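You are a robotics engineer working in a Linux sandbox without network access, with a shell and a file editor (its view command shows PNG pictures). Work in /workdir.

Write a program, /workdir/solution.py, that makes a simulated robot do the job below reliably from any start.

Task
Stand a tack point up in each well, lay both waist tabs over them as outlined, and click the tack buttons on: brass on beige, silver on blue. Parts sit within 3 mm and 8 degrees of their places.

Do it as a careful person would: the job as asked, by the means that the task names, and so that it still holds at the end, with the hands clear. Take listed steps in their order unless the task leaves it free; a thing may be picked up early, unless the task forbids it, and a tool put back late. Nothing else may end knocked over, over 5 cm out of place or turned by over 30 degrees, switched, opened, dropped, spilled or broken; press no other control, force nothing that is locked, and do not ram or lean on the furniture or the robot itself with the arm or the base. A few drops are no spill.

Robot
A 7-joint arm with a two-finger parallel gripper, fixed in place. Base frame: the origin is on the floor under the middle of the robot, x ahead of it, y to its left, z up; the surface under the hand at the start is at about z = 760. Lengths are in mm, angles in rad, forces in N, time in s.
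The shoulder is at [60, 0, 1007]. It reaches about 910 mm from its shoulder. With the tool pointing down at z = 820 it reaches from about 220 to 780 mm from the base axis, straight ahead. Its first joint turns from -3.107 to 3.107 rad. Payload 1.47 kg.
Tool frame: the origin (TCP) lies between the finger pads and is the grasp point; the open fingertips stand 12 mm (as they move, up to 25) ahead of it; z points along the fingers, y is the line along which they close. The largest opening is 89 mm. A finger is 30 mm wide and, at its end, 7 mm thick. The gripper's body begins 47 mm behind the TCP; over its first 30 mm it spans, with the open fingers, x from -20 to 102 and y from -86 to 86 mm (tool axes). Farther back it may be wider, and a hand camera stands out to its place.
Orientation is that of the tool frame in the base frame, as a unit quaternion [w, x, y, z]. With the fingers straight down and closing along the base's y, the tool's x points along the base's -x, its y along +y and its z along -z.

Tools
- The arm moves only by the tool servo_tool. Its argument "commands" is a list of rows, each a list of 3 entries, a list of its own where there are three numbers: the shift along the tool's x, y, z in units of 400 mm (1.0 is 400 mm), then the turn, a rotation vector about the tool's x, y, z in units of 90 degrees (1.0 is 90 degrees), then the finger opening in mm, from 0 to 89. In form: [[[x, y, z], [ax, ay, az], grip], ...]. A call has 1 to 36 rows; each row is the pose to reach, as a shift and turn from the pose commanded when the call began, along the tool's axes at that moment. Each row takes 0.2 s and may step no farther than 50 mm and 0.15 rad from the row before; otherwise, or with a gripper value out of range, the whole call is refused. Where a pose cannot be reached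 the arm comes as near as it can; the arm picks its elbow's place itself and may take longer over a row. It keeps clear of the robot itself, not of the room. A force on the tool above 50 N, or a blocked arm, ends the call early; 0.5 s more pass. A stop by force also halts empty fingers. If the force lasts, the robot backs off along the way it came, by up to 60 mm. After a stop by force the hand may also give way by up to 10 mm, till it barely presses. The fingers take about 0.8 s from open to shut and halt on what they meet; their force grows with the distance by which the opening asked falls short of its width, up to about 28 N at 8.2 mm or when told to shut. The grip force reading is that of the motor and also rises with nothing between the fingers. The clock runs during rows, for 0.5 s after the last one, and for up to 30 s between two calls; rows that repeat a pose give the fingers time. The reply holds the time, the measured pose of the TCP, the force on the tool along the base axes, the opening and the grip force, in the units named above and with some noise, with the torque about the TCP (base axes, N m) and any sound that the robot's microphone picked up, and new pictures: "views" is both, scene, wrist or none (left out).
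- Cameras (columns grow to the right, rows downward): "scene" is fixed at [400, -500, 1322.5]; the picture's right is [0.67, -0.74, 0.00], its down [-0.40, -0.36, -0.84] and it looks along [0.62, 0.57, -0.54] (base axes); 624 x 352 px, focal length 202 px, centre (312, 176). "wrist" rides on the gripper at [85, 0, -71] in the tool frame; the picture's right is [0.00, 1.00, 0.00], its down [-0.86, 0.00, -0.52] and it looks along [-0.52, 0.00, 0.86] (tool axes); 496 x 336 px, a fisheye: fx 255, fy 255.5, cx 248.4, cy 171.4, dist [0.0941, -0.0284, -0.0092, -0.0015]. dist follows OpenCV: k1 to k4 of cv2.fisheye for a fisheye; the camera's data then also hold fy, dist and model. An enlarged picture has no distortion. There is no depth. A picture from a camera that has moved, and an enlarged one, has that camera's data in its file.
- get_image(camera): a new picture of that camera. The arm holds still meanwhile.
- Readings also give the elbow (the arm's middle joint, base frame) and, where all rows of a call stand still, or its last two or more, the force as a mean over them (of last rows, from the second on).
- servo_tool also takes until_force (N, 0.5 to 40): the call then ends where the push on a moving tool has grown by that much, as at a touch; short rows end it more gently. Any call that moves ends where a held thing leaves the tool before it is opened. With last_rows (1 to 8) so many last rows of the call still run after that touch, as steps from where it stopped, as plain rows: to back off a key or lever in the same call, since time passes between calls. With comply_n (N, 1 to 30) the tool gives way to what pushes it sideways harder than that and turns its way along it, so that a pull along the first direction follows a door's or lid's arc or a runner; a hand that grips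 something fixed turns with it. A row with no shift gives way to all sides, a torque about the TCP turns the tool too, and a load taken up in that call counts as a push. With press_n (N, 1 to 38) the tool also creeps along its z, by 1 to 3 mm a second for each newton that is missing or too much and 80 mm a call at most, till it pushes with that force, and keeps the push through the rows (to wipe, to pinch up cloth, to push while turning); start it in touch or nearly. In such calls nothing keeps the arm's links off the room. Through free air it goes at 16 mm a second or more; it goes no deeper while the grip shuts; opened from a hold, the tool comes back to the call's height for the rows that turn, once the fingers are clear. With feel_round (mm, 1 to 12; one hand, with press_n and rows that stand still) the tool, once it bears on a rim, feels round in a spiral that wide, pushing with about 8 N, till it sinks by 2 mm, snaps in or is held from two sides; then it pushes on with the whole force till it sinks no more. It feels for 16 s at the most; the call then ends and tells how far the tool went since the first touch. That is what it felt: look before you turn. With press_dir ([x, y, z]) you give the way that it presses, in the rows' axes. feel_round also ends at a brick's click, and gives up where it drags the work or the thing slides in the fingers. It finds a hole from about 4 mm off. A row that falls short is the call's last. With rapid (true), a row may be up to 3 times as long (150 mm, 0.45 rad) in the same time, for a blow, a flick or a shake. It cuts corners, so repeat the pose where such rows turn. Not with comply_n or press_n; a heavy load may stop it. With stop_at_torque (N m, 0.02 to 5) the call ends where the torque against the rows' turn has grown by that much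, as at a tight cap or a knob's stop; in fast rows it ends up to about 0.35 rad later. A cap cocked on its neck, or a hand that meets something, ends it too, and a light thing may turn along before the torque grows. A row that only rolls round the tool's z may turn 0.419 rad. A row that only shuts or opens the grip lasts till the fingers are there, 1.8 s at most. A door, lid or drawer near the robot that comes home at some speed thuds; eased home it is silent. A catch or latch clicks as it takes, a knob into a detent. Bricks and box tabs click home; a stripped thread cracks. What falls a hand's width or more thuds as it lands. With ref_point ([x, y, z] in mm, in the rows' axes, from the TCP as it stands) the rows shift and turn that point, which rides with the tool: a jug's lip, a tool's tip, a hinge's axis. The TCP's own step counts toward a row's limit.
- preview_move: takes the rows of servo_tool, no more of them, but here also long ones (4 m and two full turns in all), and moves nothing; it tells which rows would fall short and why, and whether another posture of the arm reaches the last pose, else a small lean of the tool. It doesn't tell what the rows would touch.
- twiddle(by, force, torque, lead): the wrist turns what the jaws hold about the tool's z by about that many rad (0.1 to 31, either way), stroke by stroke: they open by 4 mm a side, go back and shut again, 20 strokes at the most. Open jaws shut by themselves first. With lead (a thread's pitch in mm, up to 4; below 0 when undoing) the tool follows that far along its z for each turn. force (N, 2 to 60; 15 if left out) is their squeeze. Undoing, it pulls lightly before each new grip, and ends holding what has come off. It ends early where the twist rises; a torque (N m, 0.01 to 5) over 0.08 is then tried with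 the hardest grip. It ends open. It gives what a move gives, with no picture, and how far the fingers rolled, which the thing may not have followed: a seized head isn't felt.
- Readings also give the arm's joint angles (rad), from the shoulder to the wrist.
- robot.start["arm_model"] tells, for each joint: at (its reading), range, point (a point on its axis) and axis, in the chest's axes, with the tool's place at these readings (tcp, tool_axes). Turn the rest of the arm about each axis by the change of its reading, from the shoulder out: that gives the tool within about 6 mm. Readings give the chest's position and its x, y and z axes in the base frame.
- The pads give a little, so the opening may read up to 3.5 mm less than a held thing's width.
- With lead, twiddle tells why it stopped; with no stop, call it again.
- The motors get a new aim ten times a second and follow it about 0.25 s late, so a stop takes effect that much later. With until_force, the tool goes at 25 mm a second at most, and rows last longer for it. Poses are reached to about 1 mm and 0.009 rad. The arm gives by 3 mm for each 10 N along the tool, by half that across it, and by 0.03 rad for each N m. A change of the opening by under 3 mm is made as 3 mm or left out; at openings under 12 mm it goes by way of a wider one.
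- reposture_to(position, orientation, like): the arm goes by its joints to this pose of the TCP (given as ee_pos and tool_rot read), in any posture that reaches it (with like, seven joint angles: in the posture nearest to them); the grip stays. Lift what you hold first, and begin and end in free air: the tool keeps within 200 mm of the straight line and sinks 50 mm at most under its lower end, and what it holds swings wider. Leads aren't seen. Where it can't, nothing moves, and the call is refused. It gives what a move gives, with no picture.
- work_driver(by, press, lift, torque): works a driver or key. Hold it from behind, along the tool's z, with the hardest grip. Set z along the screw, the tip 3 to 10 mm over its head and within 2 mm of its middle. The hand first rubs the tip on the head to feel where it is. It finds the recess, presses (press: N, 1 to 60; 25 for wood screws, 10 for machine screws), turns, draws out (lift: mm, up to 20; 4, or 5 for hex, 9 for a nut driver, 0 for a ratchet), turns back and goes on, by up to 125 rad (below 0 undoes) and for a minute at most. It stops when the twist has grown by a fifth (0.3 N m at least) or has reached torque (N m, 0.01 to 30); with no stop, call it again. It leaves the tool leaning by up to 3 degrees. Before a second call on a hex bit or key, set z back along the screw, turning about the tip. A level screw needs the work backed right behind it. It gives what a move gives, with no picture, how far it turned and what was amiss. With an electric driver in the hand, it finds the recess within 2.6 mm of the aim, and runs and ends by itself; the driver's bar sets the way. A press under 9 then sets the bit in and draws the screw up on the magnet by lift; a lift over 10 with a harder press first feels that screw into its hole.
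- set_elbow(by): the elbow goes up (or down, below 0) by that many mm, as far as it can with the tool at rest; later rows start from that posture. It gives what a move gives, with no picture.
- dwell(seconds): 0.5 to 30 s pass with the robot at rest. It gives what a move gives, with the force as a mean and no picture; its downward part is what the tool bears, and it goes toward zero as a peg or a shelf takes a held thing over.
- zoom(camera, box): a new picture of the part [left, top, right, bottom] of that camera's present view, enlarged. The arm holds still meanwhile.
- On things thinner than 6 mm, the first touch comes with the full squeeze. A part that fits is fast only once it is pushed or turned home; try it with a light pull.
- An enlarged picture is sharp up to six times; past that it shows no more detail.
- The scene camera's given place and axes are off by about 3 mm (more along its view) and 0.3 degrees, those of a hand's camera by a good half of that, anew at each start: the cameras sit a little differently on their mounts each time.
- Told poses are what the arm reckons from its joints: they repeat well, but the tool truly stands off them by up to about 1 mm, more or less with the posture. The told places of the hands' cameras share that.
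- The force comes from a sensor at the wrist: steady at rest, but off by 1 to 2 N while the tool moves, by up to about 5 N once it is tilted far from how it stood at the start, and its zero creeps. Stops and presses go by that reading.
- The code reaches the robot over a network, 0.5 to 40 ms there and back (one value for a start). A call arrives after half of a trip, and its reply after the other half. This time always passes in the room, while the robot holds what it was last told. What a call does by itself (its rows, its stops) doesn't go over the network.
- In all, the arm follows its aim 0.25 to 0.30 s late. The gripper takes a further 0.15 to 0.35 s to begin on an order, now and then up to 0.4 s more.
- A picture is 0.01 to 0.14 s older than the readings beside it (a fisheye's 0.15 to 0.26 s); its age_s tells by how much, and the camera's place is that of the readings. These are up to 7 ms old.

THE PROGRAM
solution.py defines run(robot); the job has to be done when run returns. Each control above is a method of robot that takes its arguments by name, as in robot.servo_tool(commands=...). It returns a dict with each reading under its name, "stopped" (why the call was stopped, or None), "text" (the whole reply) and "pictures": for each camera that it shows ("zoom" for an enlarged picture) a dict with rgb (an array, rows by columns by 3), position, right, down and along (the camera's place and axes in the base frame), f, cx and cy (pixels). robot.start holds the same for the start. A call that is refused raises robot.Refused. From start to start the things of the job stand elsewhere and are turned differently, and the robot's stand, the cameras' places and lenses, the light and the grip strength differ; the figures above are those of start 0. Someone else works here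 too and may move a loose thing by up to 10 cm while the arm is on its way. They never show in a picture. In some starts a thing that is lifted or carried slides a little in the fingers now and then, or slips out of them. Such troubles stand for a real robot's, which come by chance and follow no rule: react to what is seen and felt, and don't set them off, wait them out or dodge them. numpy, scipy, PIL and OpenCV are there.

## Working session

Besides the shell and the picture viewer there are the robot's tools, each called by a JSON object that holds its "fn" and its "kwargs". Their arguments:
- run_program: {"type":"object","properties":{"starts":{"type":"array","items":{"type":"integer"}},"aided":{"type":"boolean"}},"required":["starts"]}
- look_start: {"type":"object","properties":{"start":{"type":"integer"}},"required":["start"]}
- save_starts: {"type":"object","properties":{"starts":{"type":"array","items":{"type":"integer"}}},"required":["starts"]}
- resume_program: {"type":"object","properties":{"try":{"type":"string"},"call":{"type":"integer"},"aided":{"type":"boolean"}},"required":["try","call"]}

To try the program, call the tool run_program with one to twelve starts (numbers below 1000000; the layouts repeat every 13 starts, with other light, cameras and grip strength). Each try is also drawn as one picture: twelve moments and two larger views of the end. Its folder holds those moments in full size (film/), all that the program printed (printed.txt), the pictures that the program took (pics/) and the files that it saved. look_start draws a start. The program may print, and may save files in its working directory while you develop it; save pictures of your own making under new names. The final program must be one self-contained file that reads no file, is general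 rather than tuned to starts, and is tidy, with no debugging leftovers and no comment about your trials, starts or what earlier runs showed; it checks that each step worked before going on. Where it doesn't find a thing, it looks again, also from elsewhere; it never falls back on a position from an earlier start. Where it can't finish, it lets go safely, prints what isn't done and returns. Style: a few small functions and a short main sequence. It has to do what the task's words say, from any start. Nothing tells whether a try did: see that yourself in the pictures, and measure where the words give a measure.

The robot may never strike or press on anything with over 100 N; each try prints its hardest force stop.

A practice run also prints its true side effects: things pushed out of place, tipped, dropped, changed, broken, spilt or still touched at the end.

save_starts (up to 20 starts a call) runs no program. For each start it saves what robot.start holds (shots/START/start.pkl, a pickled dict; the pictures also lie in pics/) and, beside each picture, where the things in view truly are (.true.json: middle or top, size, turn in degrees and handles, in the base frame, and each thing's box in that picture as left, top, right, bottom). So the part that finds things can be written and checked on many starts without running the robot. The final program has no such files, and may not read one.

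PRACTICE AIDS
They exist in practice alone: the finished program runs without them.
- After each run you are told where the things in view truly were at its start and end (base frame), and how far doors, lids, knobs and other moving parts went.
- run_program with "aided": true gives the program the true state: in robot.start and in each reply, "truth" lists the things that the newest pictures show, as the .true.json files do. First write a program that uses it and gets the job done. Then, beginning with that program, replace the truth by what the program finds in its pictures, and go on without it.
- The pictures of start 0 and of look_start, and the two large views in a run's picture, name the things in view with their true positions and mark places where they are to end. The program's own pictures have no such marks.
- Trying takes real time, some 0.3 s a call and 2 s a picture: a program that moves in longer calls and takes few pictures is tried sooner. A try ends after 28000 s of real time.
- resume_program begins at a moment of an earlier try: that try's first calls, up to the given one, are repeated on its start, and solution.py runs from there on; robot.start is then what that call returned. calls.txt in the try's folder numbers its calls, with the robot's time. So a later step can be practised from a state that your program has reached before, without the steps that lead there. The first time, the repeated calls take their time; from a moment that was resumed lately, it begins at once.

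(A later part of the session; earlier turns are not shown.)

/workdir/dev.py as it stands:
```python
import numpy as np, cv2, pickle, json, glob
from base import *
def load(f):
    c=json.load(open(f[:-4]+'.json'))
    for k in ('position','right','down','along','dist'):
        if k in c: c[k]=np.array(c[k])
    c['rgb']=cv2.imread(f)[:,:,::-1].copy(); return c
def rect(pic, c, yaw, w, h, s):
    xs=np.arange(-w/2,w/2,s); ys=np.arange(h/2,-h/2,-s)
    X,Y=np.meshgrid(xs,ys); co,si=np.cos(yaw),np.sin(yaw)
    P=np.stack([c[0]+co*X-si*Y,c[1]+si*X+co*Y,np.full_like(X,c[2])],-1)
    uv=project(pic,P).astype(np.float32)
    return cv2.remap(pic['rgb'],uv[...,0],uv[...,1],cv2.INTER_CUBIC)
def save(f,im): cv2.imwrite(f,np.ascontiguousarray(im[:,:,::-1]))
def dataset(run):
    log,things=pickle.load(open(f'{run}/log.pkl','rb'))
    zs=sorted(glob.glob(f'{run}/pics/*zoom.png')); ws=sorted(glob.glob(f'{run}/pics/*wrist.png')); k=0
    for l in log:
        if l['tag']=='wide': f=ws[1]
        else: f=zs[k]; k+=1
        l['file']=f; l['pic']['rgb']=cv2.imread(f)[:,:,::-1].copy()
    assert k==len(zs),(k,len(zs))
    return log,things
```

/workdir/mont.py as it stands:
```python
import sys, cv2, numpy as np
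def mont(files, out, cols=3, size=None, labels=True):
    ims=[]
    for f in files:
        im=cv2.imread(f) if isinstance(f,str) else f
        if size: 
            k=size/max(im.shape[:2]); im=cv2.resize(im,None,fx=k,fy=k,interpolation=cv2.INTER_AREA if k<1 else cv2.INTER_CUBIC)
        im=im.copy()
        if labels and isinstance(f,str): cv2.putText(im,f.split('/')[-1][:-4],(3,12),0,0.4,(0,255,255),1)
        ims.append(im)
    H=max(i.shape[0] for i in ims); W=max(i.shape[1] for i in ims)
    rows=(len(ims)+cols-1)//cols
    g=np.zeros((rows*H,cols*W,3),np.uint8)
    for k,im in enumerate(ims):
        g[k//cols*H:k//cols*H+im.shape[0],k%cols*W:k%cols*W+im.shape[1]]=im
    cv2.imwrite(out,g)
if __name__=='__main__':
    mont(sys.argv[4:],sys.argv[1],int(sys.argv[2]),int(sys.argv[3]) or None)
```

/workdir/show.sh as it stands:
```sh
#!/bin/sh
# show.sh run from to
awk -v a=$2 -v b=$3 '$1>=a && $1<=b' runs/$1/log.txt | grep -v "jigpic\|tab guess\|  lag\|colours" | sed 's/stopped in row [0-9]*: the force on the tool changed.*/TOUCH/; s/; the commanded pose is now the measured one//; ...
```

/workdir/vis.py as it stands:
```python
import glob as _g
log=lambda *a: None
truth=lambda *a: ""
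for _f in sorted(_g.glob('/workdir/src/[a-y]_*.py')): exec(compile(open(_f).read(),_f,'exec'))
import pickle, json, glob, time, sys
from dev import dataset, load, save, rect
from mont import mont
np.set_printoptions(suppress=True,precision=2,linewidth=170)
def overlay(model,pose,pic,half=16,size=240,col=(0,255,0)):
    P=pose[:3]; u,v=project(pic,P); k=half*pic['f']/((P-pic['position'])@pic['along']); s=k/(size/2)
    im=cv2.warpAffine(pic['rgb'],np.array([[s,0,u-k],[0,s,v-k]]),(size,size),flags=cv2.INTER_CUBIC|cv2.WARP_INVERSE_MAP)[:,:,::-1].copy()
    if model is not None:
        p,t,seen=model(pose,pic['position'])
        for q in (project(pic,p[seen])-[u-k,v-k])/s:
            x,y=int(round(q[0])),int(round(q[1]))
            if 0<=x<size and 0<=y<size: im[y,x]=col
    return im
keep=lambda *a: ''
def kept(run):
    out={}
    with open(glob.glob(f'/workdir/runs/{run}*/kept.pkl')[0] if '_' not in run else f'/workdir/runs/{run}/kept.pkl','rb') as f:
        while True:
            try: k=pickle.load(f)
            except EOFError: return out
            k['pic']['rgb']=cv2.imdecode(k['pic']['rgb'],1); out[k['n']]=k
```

```bash
cd /workdir && ./show.sh 020_start47 350 1000 | grep -v "jig \|REFUSED" | cut -c1-140 | head -120
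```

```text
 350 542 upright 15 -inf 0.86 [-0.02 -0.52 0. ] T:copper [-0.5 0.4 0.5] tilt 0 #32
 350 542 lean 0.27
 350 542 ===== tack 3 of the blue row
 354 545 upright 15 -inf 0.40 [0.06 0.1 0. ] T:none #34
 354 545 try tack 0.57 [441.25 367.25]
 365 560 identify 0.40 0.85 silver button [443.85 367.23 771.85] 0.40 [0.25 0.13] T:silver [-0.8 -0.2 -0.8] tilt 0
 365 560 try tack 0.47 [548.25 563.14]
 375 576 identify 0.44 0.77 silver button [548.91 563.31 765.39] 0.34 [0.24 0.1 ] T:silver [-0.9 -0.3 -0.4] tilt 0
 375 576 try tack 0.46 [164.72 646.77]
 385 592 identify 0.36 0.27 tack [154.28 637.63 769.64] 104.95 [0.67 0.41] T:none
 385 592 identify 0.35 0.26 tack [173.95 621.75 771.08] 78.27 [0.64 0.46] T:none
 385 592 try tack 0.44 [657.44 462.77]
 395 614 identify 0.51 0.85 silver button [659.7 464.16 765.1 ] 0.93 [0.36 0.17] T:silver [-0.7 -0.2 -0.1] tilt 0
 434 679 survey 435
 434 679 try tack 0.76 [563.78 488.97]
 444 701 identify 0.82 0.30 tack [562.97 488.68 773.79] 0.31 [1.41 0.59] T:copper [-1. 0.3 -0.8] tilt 0
 445 701 grasp 0.58 0.40 pitch 0.00 alpha 0.00 roll -1.48 [-11. -0. 23.1]
 451 717 near 0.88 [0.39 -0.04 0. ] T:copper [-1.4 0.4 -0.8] tilt 0
 453 722 lower [0.11 -0.07 0.41] 
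 454 724 shut 4.00 [-0.2, 0.0, 0.3]
 456 727 picked True 4.00
 457 729 stopped reposture_to the held thing left the tool [-1.0, 0.2, 0.1]
 466 740 put back [556.4 497. 797.3]
 473 748 upright 15 -inf 0.41 [0.06 0.13 0. ] T:none #36
 485 765 identify 0.44 0.34 tack [428.21 583.08 777.09] 0.59 [0.15 0.06] T:none
 485 765 identify 0.44 0.34 tack [428.21 583.08 777.09] 0.59 [0.15 0.06] T:none
 485 765 try tack 0.68 [260.77 523.76]
 495 786 identify 0.57 0.89 brass button [261.11 523.43 765.05] 0.64 [0.73 1.16] T:brass [-0.1 0.6 -0.1] tilt 0
 495 786 try tack 0.47 [659.26 464.2 ]
 505 801 identify 0.48 0.87 silver button [659.49 464.24 765.23] 0.46 [0.35 0.18] T:silver [-0.5 -0.2 -0.2] tilt 0
 505 801 try tack 0.46 [630.35 436.78]
 515 818 identify 0.49 0.83 brass button [631.54 436.47 765.36] 1.42 [0.96 1.16] T:brass [-0.5 -0.5 -0.4] tilt 0
 515 818 try tack 0.45 [441.13 366.85]
 525 834 identify 0.40 0.81 silver button [443.82 366.97 771.28] 0.83 [0.25 0.13] T:silver [-0.8 0. -0.3] tilt 0
 564 902 survey 611
 564 902 try tack 0.76 [485.39 557.6 ]
 574 923 identify 0.71 0.31 tack [484.43 556.65 764.06] 117.87 [0.9 0.39] T:copper [-0.4 0.3 -0.1] tilt 116
 575 923 grasp 5.26 3.93 pitch 38.23 alpha -80.00 roll 0.40 [-18.34 -0.26 21.71]
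 578 930 spot [243.51 573.22 760. ] 38.18
 584 942 near 0.83 [0.06 -0.52 0. ] T:copper [-0.5 0.9 -0.1] tilt 116
 586 945 lower [-0.57 1.73 10.13] TOUCH
 588 948 picked False 25.60
 598 962 identify 0.64 0.26 tack [484.38 556.59 764.12] 119.71 [0.86 0.37] T:copper [-0.4 0.4 -0.1] tilt 116
 599 962 grasp 5.80 4.19 pitch 4.71 alpha -115.00 roll 0.28 [-16.8 -0. 24.2]
 602 968 spot [243.51 572.22 760. ] 38.08
 608 977 near 0.87 [0.33 -0.26 0. ] T:copper [-0.7 0.7 -0.1] tilt 116
 610 981 lower [-0.33 0.37 9.48] TOUCH
 612 984 picked False 25.60
 624 1001 identify 0.62 0.29 tack [484.04 556.54 764.1 ] 120.87 [0.82 0.36] T:copper [-0. 0.5 -0.1] tilt 116
 625 1001 grasp 5.42 3.36 pitch -1.26 alpha 120.00 roll -2.75 [-5.46 -0. 24.7 ]
 628 1007 spot [307.51 510.22 760. ] 36.40
 634 1018 near 0.62 [0.33 0.67 0. ] T:copper [-0.4 -0.2 -0.1] tilt 116
 636 1021 lower [-1.43 1.69 12.4 ] TOUCH
 638 1024 picked False 26.00
 638 1024 try tack 0.65 [345.59 440.08]
 649 1040 identify 0.45 0.84 brass button [345.18 440.49 765.88] 0.04 [0.86 1.13] T:brass [-0.2 0.5 -0.9] tilt 0
 649 1040 try tack 0.55 [259.78 527.15]
 659 1054 identify 0.56 0.88 brass button [261.11 523.47 765.49] 0.90 [0.79 1.15] T:brass [-0.1 0.5 -0.5] tilt 0
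 659 1054 try tack 0.54 [440.95 368.78]
 669 1071 identify 0.40 0.85 silver button [443.8 367.05 771.03] 0.76 [0.24 0.13] T:silver [-0.8 -0. -0. ] tilt 0
 669 1071 try tack 0.48 [550.41 564.94]
 679 1086 identify 0.44 0.77 silver button [548.74 563.48 765.57] 1.39 [0.22 0.11] T:silver [-0.7 -0.5 -0.6] tilt 0
 718 1129 survey 346
 718 1129 try tack 0.74 [345.53 440.43]
 728 1144 identify 0.42 0.83 brass button [345.39 440.44 765.61] 0.16 [0.87 1.14] T:brass [-0.4 0.6 -0.6] tilt 0
 728 1144 try tack 0.74 [440.49 367.53]
 738 1159 identify 0.39 0.84 silver button [443.75 367.02 771.32] 0.51 [0.25 0.13] T:silver [-0.7 -0. -0.3] tilt 0
 738 1159 try tack 0.74 [484.98 557.91]
 748 1174 identify 0.59 0.28 tack [484.32 556.58 763.88] 120.41 [0.88 0.37] T:copper [-0.3 0.4 0.1] tilt 116
 749 1174 grasp 5.89 3.98 pitch 65.79 alpha -55.00 roll 0.37 [-17.21 -0.16 18.26]
 752 1180 spot [242.51 572.22 760. ] 38.18
 758 1193 near 0.58 [0.15 -0.23 0. ] T:copper [-0.5 0.7 0.1] tilt 116
 760 1196 lower [0.03 1.41 10.08] TOUCH
 762 1200 picked False 25.60
 772 1213 identify 0.74 0.26 tack [484.22 556.47 764.15] 117.81 [0.85 0.38] T:copper [-0.2 0.5 -0.1] tilt 116
 773 1213 grasp 6.78 3.27 pitch -3.17 alpha 115.00 roll -2.73 [-5.12 0.22 25.61]
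 776 1220 spot [307.51 510.22 760. ] 36.69
 782 1230 near 0.70 [0.22 0.73 0. ] T:copper [-0.4 -0.2 -0.1] tilt 116
 784 1233 lower [-1.15 1.73 12.23] TOUCH
 786 1236 picked False 25.60
 798 1254 identify 0.75 0.25 tack [484.03 556.56 764.25] 116.95 [0.87 0.38] T:copper [-0. 0.4 -0.2] tilt 116
 799 1254 grasp 6.99 3.94 pitch 32.30 alpha -85.00 roll 0.25 [-18.3 0.27 22.41]
 802 1260 spot [242.51 572.22 760. ] 38.18
 808 1272 near 0.85 [0.29 -0.4 0. ] T:copper [-0.3 0.8 -0.2] tilt 116
 810 1276 lower [0.85 -0.93 6.64] TOUCH
 812 1280 picked False 25.60
 812 1280 try tack 0.60 [260.65 523.94]
 822 1292 identify 0.54 0.89 brass button [261.23 523.46 765.69] 0.32 [0.76 1.16] T:brass [-0.2 0.5 -0.7] tilt 0
 822 1292 try tack 0.47 [630.31 434.54]
 832 1309 identify 0.50 0.83 brass button [631.67 436.32 765.36] 0.48 [0.96 1.15] T:brass [-0.7 -0.3 -0.4] tilt 0
 832 1309 try tack 0.45 [549.01 563.4 ]
 842 1325 identify 0.45 0.78 silver button [549.06 563.42 765.25] 0.39 [0.24 0.11] T:silver [-1.1 -0.4 -0.2] tilt 0
 842 1325 try tack 0.40 [192.79 411.67]
 852 1340 identify 0.09 0.13 silver button [203.76 403.07 773.44] 1.01 [-0.07 -0.01] T:none
 852 1340 identify 0.11 0.15 silver button [206.18 386.33 768.12] 89.13 [0.14 0.03] T:none
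 891 1404 survey 415
 891 1404 try tack 0.79 [345.17 439.68]
 901 1421 identify 0.42 0.83 brass button [345.27 440.48 765.3 ] 0.77 [0.86 1.13] T:brass [-0.3 0.5 -0.3] tilt 0
 901 1421 try tack 0.79 [261.16 523.74]
 911 1437 identify 0.57 0.87 brass button [261.12 523.52 765.46] 0.93 [0.7 1.16] T:brass [-0.1 0.5 -0.5] tilt 0
 911 1437 try tack 0.79 [442.46 367.11]
 921 1452 identify 0.40 0.84 silver button [443.82 367.24 771.11] 0.89 [0.25 0.13] T:silver [-0.8 -0.2 -0.1] tilt 0
 921 1452 try tack 0.79 [484.77 557.87]
 931 1468 identify 0.75 0.26 tack [484.18 556.47 764.33] 117.35 [0.85 0.37] T:copper [-0.2 0.5 -0.3] tilt 116
 932 1468 grasp 7.52 3.96 pitch 67.71 alpha -50.00 roll 0.42 [-17.37 -0.25 17.99]
 935 1475 spot [242.51 572.22 760. ] 38.18
 941 1487 near 0.75 [0.27 -0.31 0. ] T:copper [-0.4 0.8 -0.3] tilt 116
 943 1491 lower [0.05 1.53 9.41] TOUCH
 945 1494 picked False 26.00
 947 1496 LOWPATH 818 912 913 [1.97 1.01 -1.02 1.91 0.89 -0.26 0.03] [0.9 0.2 0.02 2.54 0.01 -0.64 -0.01]
 955 1508 identify 0.76 0.25 tack [484.2 556.45 764.13] 117.16 [0.86 0.37] T:copper [-0.2 0.6 -0.1] tilt 116
 956 1508 grasp 7.70 4.16 pitch 2.16 alpha -115.00 roll 0.32 [-16.8 -0. 24.2]
 959 1514 spot [307.51 510.22 760. ] 36.77
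 965 1524 near 0.92 [0.13 -0.02 0. ] T:copper [-0.3 0.6 -0.1] tilt 116
 967 1527 lower [-0.7 0.42 9.45] TOUCH
 969 1531 picked False 25.60
 981 1548 identify 0.65 0.26 tack [484.26 556.54 764.66] 119.64 [0.83 0.36] T:copper [-0.3 0.5 -0.7] tilt 116
 982 1548 grasp 8.39 3.97 pitch 65.02 alpha -55.00 roll 0.20 [-17.35 0.19 18.35]
 985 1554 spot [242.51 572.22 760. ] 38.18
 991 1567 near 0.59 [0.72 -0.57 0. ] T:copper [-1. 1. -0.7] tilt 116
```

View /workdir/runs/020_start47/film.png

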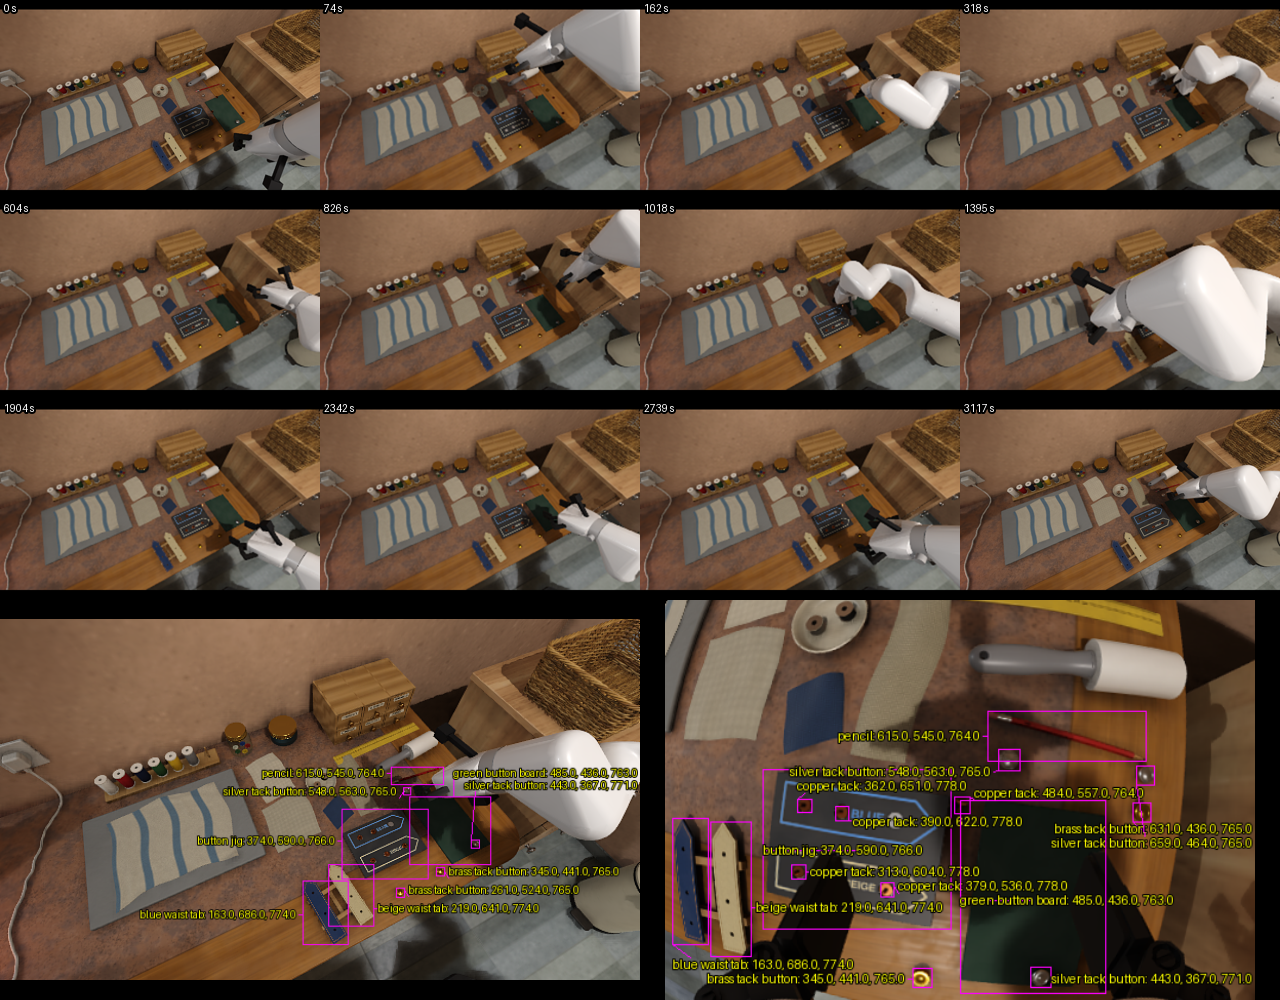

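```bash
cd /workdir && grep -n "zoom" runs/020_start47/calls.txt | awk -F: '{print $2":"$3}' | sed -n '1,3p'; ls runs/020_start47/pics | wc -l; ls runs/020_start47/pics | tail -3; sed -n '574,590p' runs/020_start47/calls.txt | cut -c1-160
```

```text
7 11.4 s zoom:
10 16.3 s zoom:
14 22.0 s zoom:
1330
995_zoom.png
996_zoom.json
996_zoom.png
574 923.0 s zoom
575 926.0 s zoom
576 927.9 s reposture_to
577 929.5 s dwell
578 929.5 s zoom
579 931.9 s servo_tool
580 933.7 s reposture_to
581 935.2 s dwell
582 939.3 s servo_tool
583 942.0 s servo_tool
584 942.0 s zoom
585 943.6 s servo_tool
586 945.2 s servo_tool
587 946.9 s servo_tool
588 948.3 s servo_tool
589 950.2 s servo_tool
590 952.3 s reposture_to
```

```bash
cd /workdir && ls runs/020_start47/pics | grep -E "^(56[5-9]|57[0-9]|58[0-9])_" | grep png | tr '\n' ' '; python3 - <<'EOF'
import cv2, numpy as np, glob
ims=[]
for n in (567,570,573,574,575,584):
    f=glob.glob(f'/workdir/runs/020_start47/pics/{n}_zoom.png')
    if f: ims.append(cv2.resize(cv2.imread(f[0]),(400,400)))
while len(ims)%3: ims.append(ims[0]*0)
cv2.imwrite('/workdir/v/a.png',np.vstack([np.hstack(ims[i:i+3]) for i in range(0,len(ims),3)]))
EOF
```

```text
565_zoom.png 568_zoom.png 573_zoom.png 576_zoom.png 579_zoom.png 585_zoom.png 586_zoom.png 587_zoom.png 588_zoom.png 
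```

```bash
cd /workdir && ls runs/020_start47/pics | grep png | sort -n | awk -F_ '{print $1}' | tr '\n' ' ' | cut -c1-1500; grep -c zoom runs/020_start47/calls.txt; cat runs/020_start47/pics/573_zoom.json | head -c 600
```

```text
000 000 005 009 012 017 022 034 035 045 046 047 048 052 053 054 055 059 060 061 062 066 067 068 069 073 074 075 076 080 081 082 083 088 092 096 097 104 114 115 125 126 129 130 137 141 144 145 153 162 178 179 182 183 190 193 197 198 205 213 214 223 224 228 229 235 238 242 243 250 258 274 275 281 285 288 292 296 299 303 306 309 310 317 326 327 335 336 340 341 346 349 352 356 360 363 364 370 379 380 395 396 399 400 405 408 411 415 419 422 426 429 432 437 440 443 449 450 451 452 456 457 458 459 462 463 464 465 468 469 470 471 474 475 477 478 481 482 483 484 488 491 494 495 502 514 515 524 525 531 534 537 541 544 548 552 555 558 562 565 568 573 576 579 585 586 587 588 591 592 593 594 597 598 600 601 604 605 606 607 610 611 612 613 616 617 618 619 623 627 630 631 634 640 648 651 654 655 659 665 675 678 681 682 685 692 701 704 707 711 714 717 721 724 727 732 735 738 744 745 746 747 750 751 752 753 756 757 758 759 762 763 764 765 768 769 770 771 774 775 776 777 782 785 788 792 795 798 802 805 808 809 812 818 827 830 833 834 837 843 853 856 859 860 864 870 878 881 884 888 891 894 898 901 905 909 912 915 921 922 923 924 927 928 929 930 933 934 935 936 939 940 941 942 945 946 948 949 952 953 954 955 959 962 965 969 972 975 979 982 985 989 992 995 996 1000 1006 1014 1017 1020 1021 1024 1030 1040 1043 1047 1048 1051 1057 1065 1068 1071 1075 1078 1081 1085 1088 1091 1095 1099 1102 1108 1109 1110 1111 1114 1115 1116 1117 1120 1121 1122 1123 1126 1127 1128 1129 1132 1133 1134 1135 1138 1139 
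662
{"position": [566.2, 484.5, 1074.8], "right": [0.6955, -0.7186, 0.0022], "down": [-0.6304, -0.6087, 0.4819], "along": [-0.3449, -0.3365, -0.8763], "f": 1486.2, "cx": 256.0, "cy": 250.0, "age_s": 0.22}
```

```bash
cd /workdir && cat > picsat.py <<'EOF'
# picsat.py run x y z [max] -> v/a.png : the run's zoom pictures centred near that point
from vis import *
run=sys.argv[1]; P=np.array(list(map(float,sys.argv[2:5]))); n=int(sys.argv[5]) if len(sys.argv)>5 else 6; skip=int(sys.argv[6]) if len(sys.argv)>6 else 0
ims=[]
for f in sorted(glob.glob(f'runs/{run}/pics/*_zoom.json'),key=lambda f:int(f.split('/')[-1].split('_')[0])):
    c={k:np.array(v) for k,v in json.load(open(f)).items()}
    d=P-c['position']
    if np.linalg.norm(np.cross(d,c['along']))<12:
        if skip: skip-=1; continue
        im=cv2.resize(cv2.imread(f[:-4]+'png'),(400,400)); cv2.putText(im,f.split('/')[-1][:4],(4,16),0,.5,(0,255,0)); ims.append(im)
        if len(ims)==n: break
while len(ims)%3: ims.append(ims[0]*0)
cv2.imwrite('v/a.png',np.vstack([np.hstack(ims[i:i+3]) for i in range(0,len(ims),3)]))
EOF
python3 picsat.py 020_start47 484 557 764
```

```text
(no output)
```

View /workdir/v/a.png

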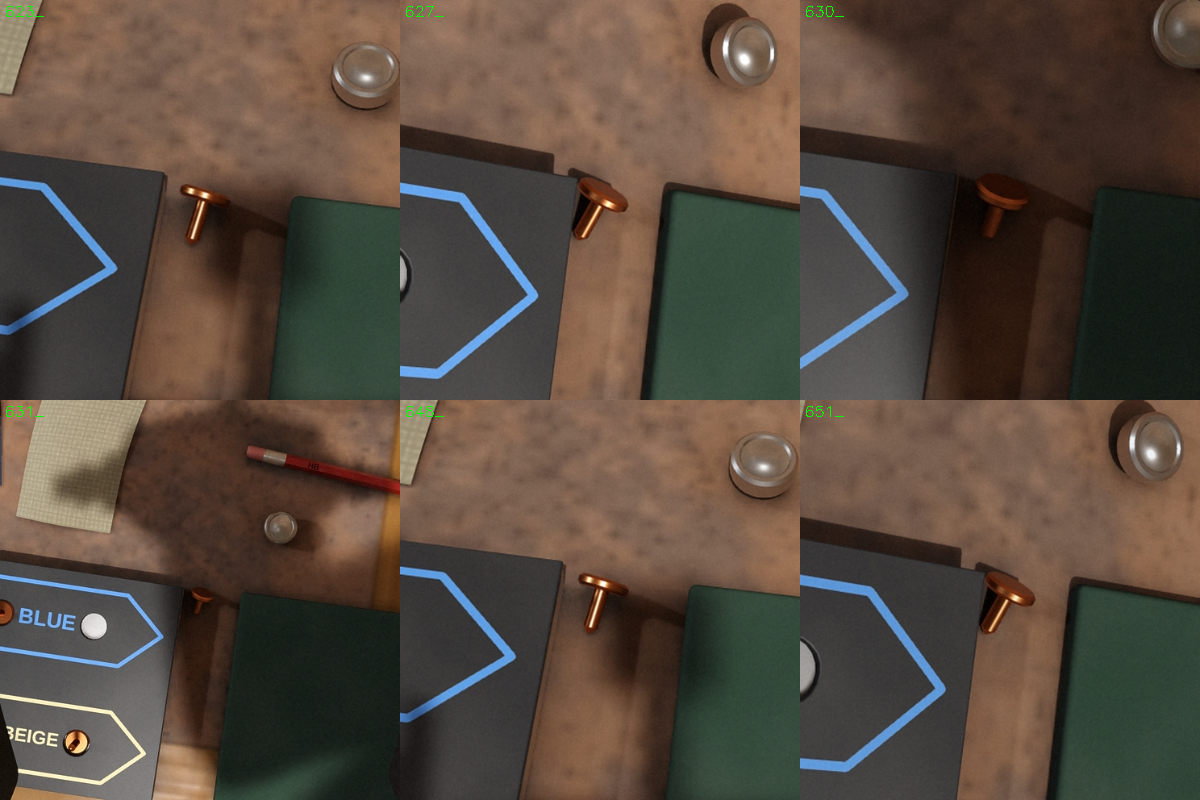

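```bash
cd /workdir && ./show.sh 020_start50 0 30 | awk '!/REFUSED/ || !s[$1]++' | head; echo ...; ./show.sh 020_start50 1020 1075 | grep -v "jig "| awk '!/REFUSED/ || !s[$1]++' | head -40; echo ...; ./show.sh 020_start50 225 310 | grep -v "jig " | head -30; grep -h LOWPATH runs/020_start45/log.txt | sed 's/  */ /g'; ./show.sh 020_start45 850 860;  ./show.sh 020_start41 604 612; ./show.sh 020_start50 1222 1283
```

```text
 0 0 start None
 7 11 REFUSED reposture_to it found no way there; nothing moved
 10 17 REFUSED reposture_to it found no way there; nothing moved
 13 28 REFUSED reposture_to it found no way there; nothing moved
...
1025 1666 identify 0.52 0.94 brass button [184.74 439.78 782.98] 0.14 [0.61 1.22] T:brass [0.3 -0.8 0. ] tilt 0
1025 1666 try silver button 0.44 [364.06 605.38]
1035 1681 identify 0.33 0.56 silver button [363.82 605.11 768.99] 59.38 [0.3 0.14] T:silver [0.2 -1.1 0. ] tilt 60
1036 1681 grasp 3.41 2.61 pitch 2.21 alpha 60.00 roll 2.44 [-12.57 0.43 23.67]
1039 1687 spot [60.16 531.85 760. ] 45.00
1045 1701 near 0.83 [0.08 -0.04 0. ] T:silver [0.1 -1.1 0. ] tilt 60
1047 1706 lower [0.33 0.1 0.12] 
1048 1708 shut 18.40 [-0.6, 0.2, 0.5]
1050 1712 picked True 18.40
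1050 1712 REFUSED reposture_to it found no way there; nothing moved
1051 1713 REFUSED reposture_to it found no way there; nothing moved
1052 1714 REFUSED reposture_to it found no way there; nothing moved
1053 1715 REFUSED reposture_to it found no way there; nothing moved
1054 1716 REFUSED reposture_to it found no way there; nothing moved
1055 1718 REFUSED reposture_to it found no way there; nothing moved
1056 1719 REFUSED reposture_to it found no way there; nothing moved
1057 1720 put back [360.4 592.3 792.3]
1063 1736 lower [-0.1 0.4 -0.3] TOUCH
...
 230 372 identify 0.84 0.34 tack [314.55 472.92 770.62] 34.36 [1.16 0.54] T:copper [0.5 -0.9 -0.6] tilt 35
 231 372 grasp 2.92 2.03 pitch -0.64 alpha -35.00 roll 1.10 [12.72 -0. 22.56]
 234 379 spot [276.3 576.45 760. ] 35.69
 240 388 near 0.78 [0.29 -0.05 0. ] T:copper [0.2 -0.9 -0.6] tilt 35
 242 392 lower [0.22 0.46 4.99] TOUCH
 244 395 picked False 18.00
 255 409 identify 0.83 0.35 tack [314.74 472.76 770.26] 33.65 [1.16 0.54] T:copper [0.3 -0.8 -0.3] tilt 35
 256 409 grasp 2.79 2.03 pitch 1.35 alpha 35.00 roll -2.03 [-12.72 -0. 22.56]
 259 416 spot [277.3 576.45 760. ] 35.51
 265 426 near 0.92 [0.19 0.48 0. ] T:copper [0.1 -1.2 -0.3] tilt 35
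 267 430 lower [0.75 0.45 4.99] TOUCH
 269 433 picked False 17.60
 280 449 identify 0.81 0.34 tack [314.53 472.84 770.09] 34.61 [1.15 0.54] T:copper [0.5 -0.8 -0.1] tilt 35
 281 449 grasp 3.09 2.39 pitch 49.61 alpha 15.00 roll 1.09 [-11.78 0. 23. ]
 284 454 spot [277.3 576.45 760. ] 35.23
 290 468 near 0.84 [0.54 0.16 0. ] T:copper [-0.1 -1. -0.1] tilt 35
 292 473 lower [0.62 -0.47 0.04] 
 293 474 shut 4.00 [0.1, 0.8, 1.0]
 295 478 picked True 4.00
 300 492 lower [0.78 0.1 0.35] TOUCH
 300 492 set down [0.78 0.1 0.35] roll 1.20 4.00 T:copper [0.7 -0.5 0.5] tilt 2
 20 30 LOWPATH 821 866 821 [ 0.98 0.4 -0.19 1.75 0.09 1. 2. ] [ 0.63 0.51 0.26 1.73 -0.15 0.93 0.09]
 25 41 LOWPATH 817 821 830 [ 0.63 0.5 0.26 1.74 -0.15 0.92 0.1 ] [ 1.2 0.4 -0.27 1.87 0.13 0.89 0.05]
 144 204 LOWPATH 822 829 830 [ 0.61 0.39 0.29 1.89 -0.13 0.89 0.15] [ 1.05 0.39 -0.3 1.89 0.15 0.89 -0.13]
 630 944 LOWPATH 821 829 830 [ 0.61 0.38 0.3 1.91 -0.14 0.88 0.17] [ 1.05 0.39 -0.3 1.89 0.14 0.88 -0.13]
 911 1394 LOWPATH 821 829 831 [ 0.61 0.39 0.3 1.88 -0.15 0.89 0.17] [ 1.05 0.39 -0.3 1.89 0.15 0.89 -0.13]
 854 1312 jig anew 0.85 [441.3 435.66 772.43 5.52 0. 0. ]
 858 1316 upright 11 -inf 0.13 [3.04 -4.64 0. ] T:copper [-1.2 0.4 -5.4] tilt 0 #92
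 858 1316 try silver button 1.00 [482.74 169.52]
 608 898 jig anew 0.83 [337.81 562.58 773.03 5.59 0. 0. ]
 612 901 upright 11 -inf 0.19 [4.74 -3.91 0. ] T:copper [-0.2 -0.3 -6. ] tilt 0 #73
 612 901 try silver button 0.86 [383.6 291.23]
1223 2000 jig 0.60 0.33 [0.01 -0.73] -0.08
1228 2005 jig anew 0.77 [195.56 473.85 773.44 6.23 0. 0. ]
1232 2008 upright 8 -inf 0.91 [0.43 -0.6 0. ] T:copper [0.5 -1.4 -4.4] tilt 0 #87
1233 2008 upright 11 -inf 0.70 [-0.3 0.43 0. ] T:silver [-0.3 -1. -0.4] tilt 0 #88
1233 2008 in hand [-0.25 0.4 22.94] [0.17 0.08 22.94] [-0.25 0.08 23.4 ]
1235 2015 lower [0.67 1.14 0.97] TOUCH
1241 2022 jig 0.67 0.53 [0.65 0.26] -0.08
1242 2022 upright 11 -inf 0.85 [0.29 -0.21 0. ] T:silver [-0.2 -0.6 0.6] tilt 0 #90
1245 2029 lower [0.16 0.5 1.11] TOUCH
1246 2032 press 15 [-1.5, -2.6, 14.7] [0.96 1.3 0.11] 0 None
1247 2036 heard: snap
1247 2036 press 22 [-1.3, -2.4, 21.5] [0.56 1.3 -0.59] 1 None
1250 2041 ===== the last check of brass button 1
1253 2044 jig 0.88 0.58 [0.14 -0.51] 0.02
1254 2044 upright 11 -inf 0.89 [0.28 -0.34 0. ] T:brass [-0.7 -1.4 -0.4] tilt 0 #92
1254 2044 ===== the last check of brass button 2
1257 2046 jig 0.89 0.55 [0.11 0.16] 0.03
1258 2046 upright 11 -inf 0.87 [0.48 -0.42 0. ] T:brass [0.2 -1.3 -0.4] tilt 0 #94
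1258 2046 ===== the last check of brass button 3
1261 2049 jig 0.87 0.59 [0.03 0.1 ] -0.02
1262 2049 upright 11 -inf 0.87 [-0.38 -0.28 0. ] T:brass [-0.7 -1.5 -0.4] tilt 0 #96
1262 2049 ===== the last check of silver button 1
1265 2052 jig 0.68 0.36 [-0.88 -2.1 ] -0.77
1270 2058 jig anew 0.82 [197.31 473.74 773.44 6.23 0. 0. ]
1274 2061 upright 11 -inf 0.85 [-0.18 0.23 0. ] T:silver [-0.7 -1.2 -0.4] tilt 0 #98
1274 2061 ===== the last check of silver button 2
1277 2063 jig 0.74 0.55 [0.35 0.25] -0.03
1278 2063 upright 11 -inf 0.86 [0.51 -0.46 0. ] T:silver [-0.1 -1.3 -0.4] tilt 0 #100
1278 2063 ===== the last check of silver button 3
1281 2066 jig 0.70 0.53 [0.29 0.24] -0.03
1282 2066 upright 11 -inf 0.86 [0.14 -0.38 0. ] T:silver [-0.3 -1.5 -0.4] tilt 0 #102
1283 2067 end
```

```bash
cd /workdir && ls -la runs/020_start50 | head -20; sed -n '1,30p' runs/020_start50/calls.txt | cut -c1-150 | tr '\n' ';'; grep -n "^1049\|^105[0-9]" runs/020_start50/calls.txt | head -5; python3 - <<'EOF'
import pickle
d=pickle.load(open('/workdir/shots/11/start.pkl','rb')); print({k:v for k,v in d.items() if k not in('pictures','text')})
EOF
```

```text
total 10840
drwxr-xr-x  4 agent agent    4096 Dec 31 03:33 .
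drwxr-xr-x 58 agent agent    4096 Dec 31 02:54 ..
-rw-r--r--  1 agent agent   27380 Jan  1  1970 calls.txt
drwxr-xr-x  2 agent agent    4096 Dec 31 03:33 film
-rw-r--r--  1 agent agent 1490180 Jan  1  1970 film.png
-rw-r--r--  1 agent agent 9432194 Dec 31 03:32 kept.pkl
-rw-r--r--  1 agent agent   29782 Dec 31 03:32 log.txt
drwxr-xr-x  2 agent agent   28672 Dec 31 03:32 pics
-rw-r--r--  1 agent agent       0 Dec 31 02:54 printed.txt
-rw-r--r--  1 agent agent   61221 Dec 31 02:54 solution.py
1 1.6 s servo_tool;2 4.4 s reposture_to;3 5.9 s dwell;4 5.9 s get_image;5 9.5 s reposture_to;6 11.0 s dwell;7 11.0 s get_image;8 15.3 s reposture_to;9 16.8 s dwell;10 16.8 s get_image;11 26.6 s reposture_to;12 28.1 s dwell;13 28.1 s get_image;14 37.4 s reposture_to;15 38.9 s dwell;16 38.9 s get_image;17 44.1 s reposture_to;18 45.6 s dwell;19 45.7 s get_image;20 49.8 s reposture_to;21 51.3 s dwell;22 51.3 s zoom;23 54.1 s reposture_to;24 55.6 s dwell;25 55.6 s zoom;26 56.7 s servo_tool;27 59.8 s reposture_to;28 61.4 s dwell;29 61.4 s zoom;30 62.5 s servo_tool;1049:1049 1710.0 s servo_tool
1050:1050 1711.5 s servo_tool
1051:1051 1713.1 s servo_tool
1052:1052 1714.2 s servo_tool
1053:1053 1715.4 s servo_tool
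{'stopped': None, 't': 0.0, 'ee_pos': [227.6, 456.3, 1087.8], 'tool_rot': [0.001, 0.0, 1.0, 0.0], 'force': [0.0, 0.0, 0.0], 'torque': [0.0, 0.0, 0.0], 'opening': 88.9, 'finger_force': 0.1, 'joint angles': [1.189, 0.028, 0.031, 1.663, -0.002, 1.45, -1.922], 'elbow': [81.1, 57.1, 1297.9], 'chest position': [-0.0, 0.1, 1006.9], 'chest axes': [[1.0, 0.0, 0.0], [0.0, 1.0, 0.0], [0.0, 0.0, 1.0]], 'arm_model': {'at': [1.18787, 0.02758, 0.03176, 1.66243, -0.00175, 1.45037, -1.92178], 'range': [[-3.05433, 3.05433], [-2.02458, 2.05949], [-3.05433, 3.05433], [-0.05236, 3.15905], [-3.05433, 3.05433], [-1.65806, 3.10669], [-3.05433, 3.05433]], 'point': [[60.0, 0.0, 0.0], [60.0, 0.0, 0.0], [63.0, 7.5, 292.9], [81.1, 56.8, 291.4], [201.3, 384.7, 327.6], [201.3, 384.7, 327.6], [227.5, 456.2, 230.7]], 'axis': [[0.0, 0.0, 1.0], [-0.9276, 0.3737, 0.0], [0.0103, 0.0256, 0.9996], [-0.939, 0.344, 0.0009], [0.3415, 0.9323, -0.119], [-0.939, 0.3438, -0.0009], [0.0013, 0.0008, -1.0]], 'slides': [False, False, False, False, False, False, False], 'tcp': [227.7, 456.3, 80.9], 'tool_axes': [[-1.0, -0.0001, -0.0013], [-0.0001, 1.0, 0.0008], [0.0013, 0.0008, -1.0]]}}
```

```bash
cd /workdir && python3 - <<'EOF'
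import pickle, json, glob, numpy as np
for s in range(13):
    d=pickle.load(open(f'shots/{s}/start.pkl','rb')); J=None
    for f in glob.glob(f'shots/{s}/**/*.true.json',recursive=True):
        T=json.load(open(f)); T=T['things'] if isinstance(T,dict) else T
        for t in T:
            if t['name']=='button jig': J=np.array(t['centre'])
    p=np.array(d['ee_pos'])
    print(s,p, J, None if J is None else (round(np.arctan2(J[1],J[0])-np.arctan2(p[1],p[0]),2), round(np.hypot(*J[:2]))))
EOF
for d in runs/017* runs/020*; do echo $d $(grep -c get_image $d/calls.txt) $(head -30 $d/calls.txt | grep -c get_image); done
```

```text
0 [434.  236.8 998.2] [365. 531. 766.] (np.float64(0.47), 644)
1 [ 216.1  405.6 1074.8] [345. 491. 766.] (np.float64(-0.12), 600)
2 [ 317.6  402.8 1063.6] [337. 563. 766.] (np.float64(0.13), 656)
3 [ 395.2  358.4 1060.2] [407. 403. 766.] (np.float64(0.04), 573)
4 [ 473.7  246.6 1086.5] [191. 545. 766.] (np.float64(0.75), 577)
5 [340.2 133.4 997.9] [439. 439. 766.] (np.float64(0.41), 621)
6 [ 288.1  287.3 1012.3] [441. 437. 766.] (np.float64(-0.0), 621)
7 [ 443.8  131.2 1003.1] [346. 495. 766.] (np.float64(0.67), 604)
8 [ 447.   291.6 1005.2] [374. 590. 766.] (np.float64(0.43), 699)
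9 [ 260.5  466.1 1085.4] [297. 510. 766.] (np.float64(-0.02), 590)
10 [ 387.6   57.  1082.9] [405. 431. 766.] (np.float64(0.67), 591)
11 [ 227.6  456.3 1087.8] [198. 473. 766.] (np.float64(0.07), 513)
12 [   6.1  412.3 1041. ] [259. 464. 766.] (np.float64(-0.49), 531)
runs/017_start28 4 2
runs/017_start29 3 1
runs/017_start37 4 2
runs/017_start38 10 8
runs/020_start41 3 1
runs/020_start45 3 1
runs/020_start47 1 1
runs/020_start50 8 6
```

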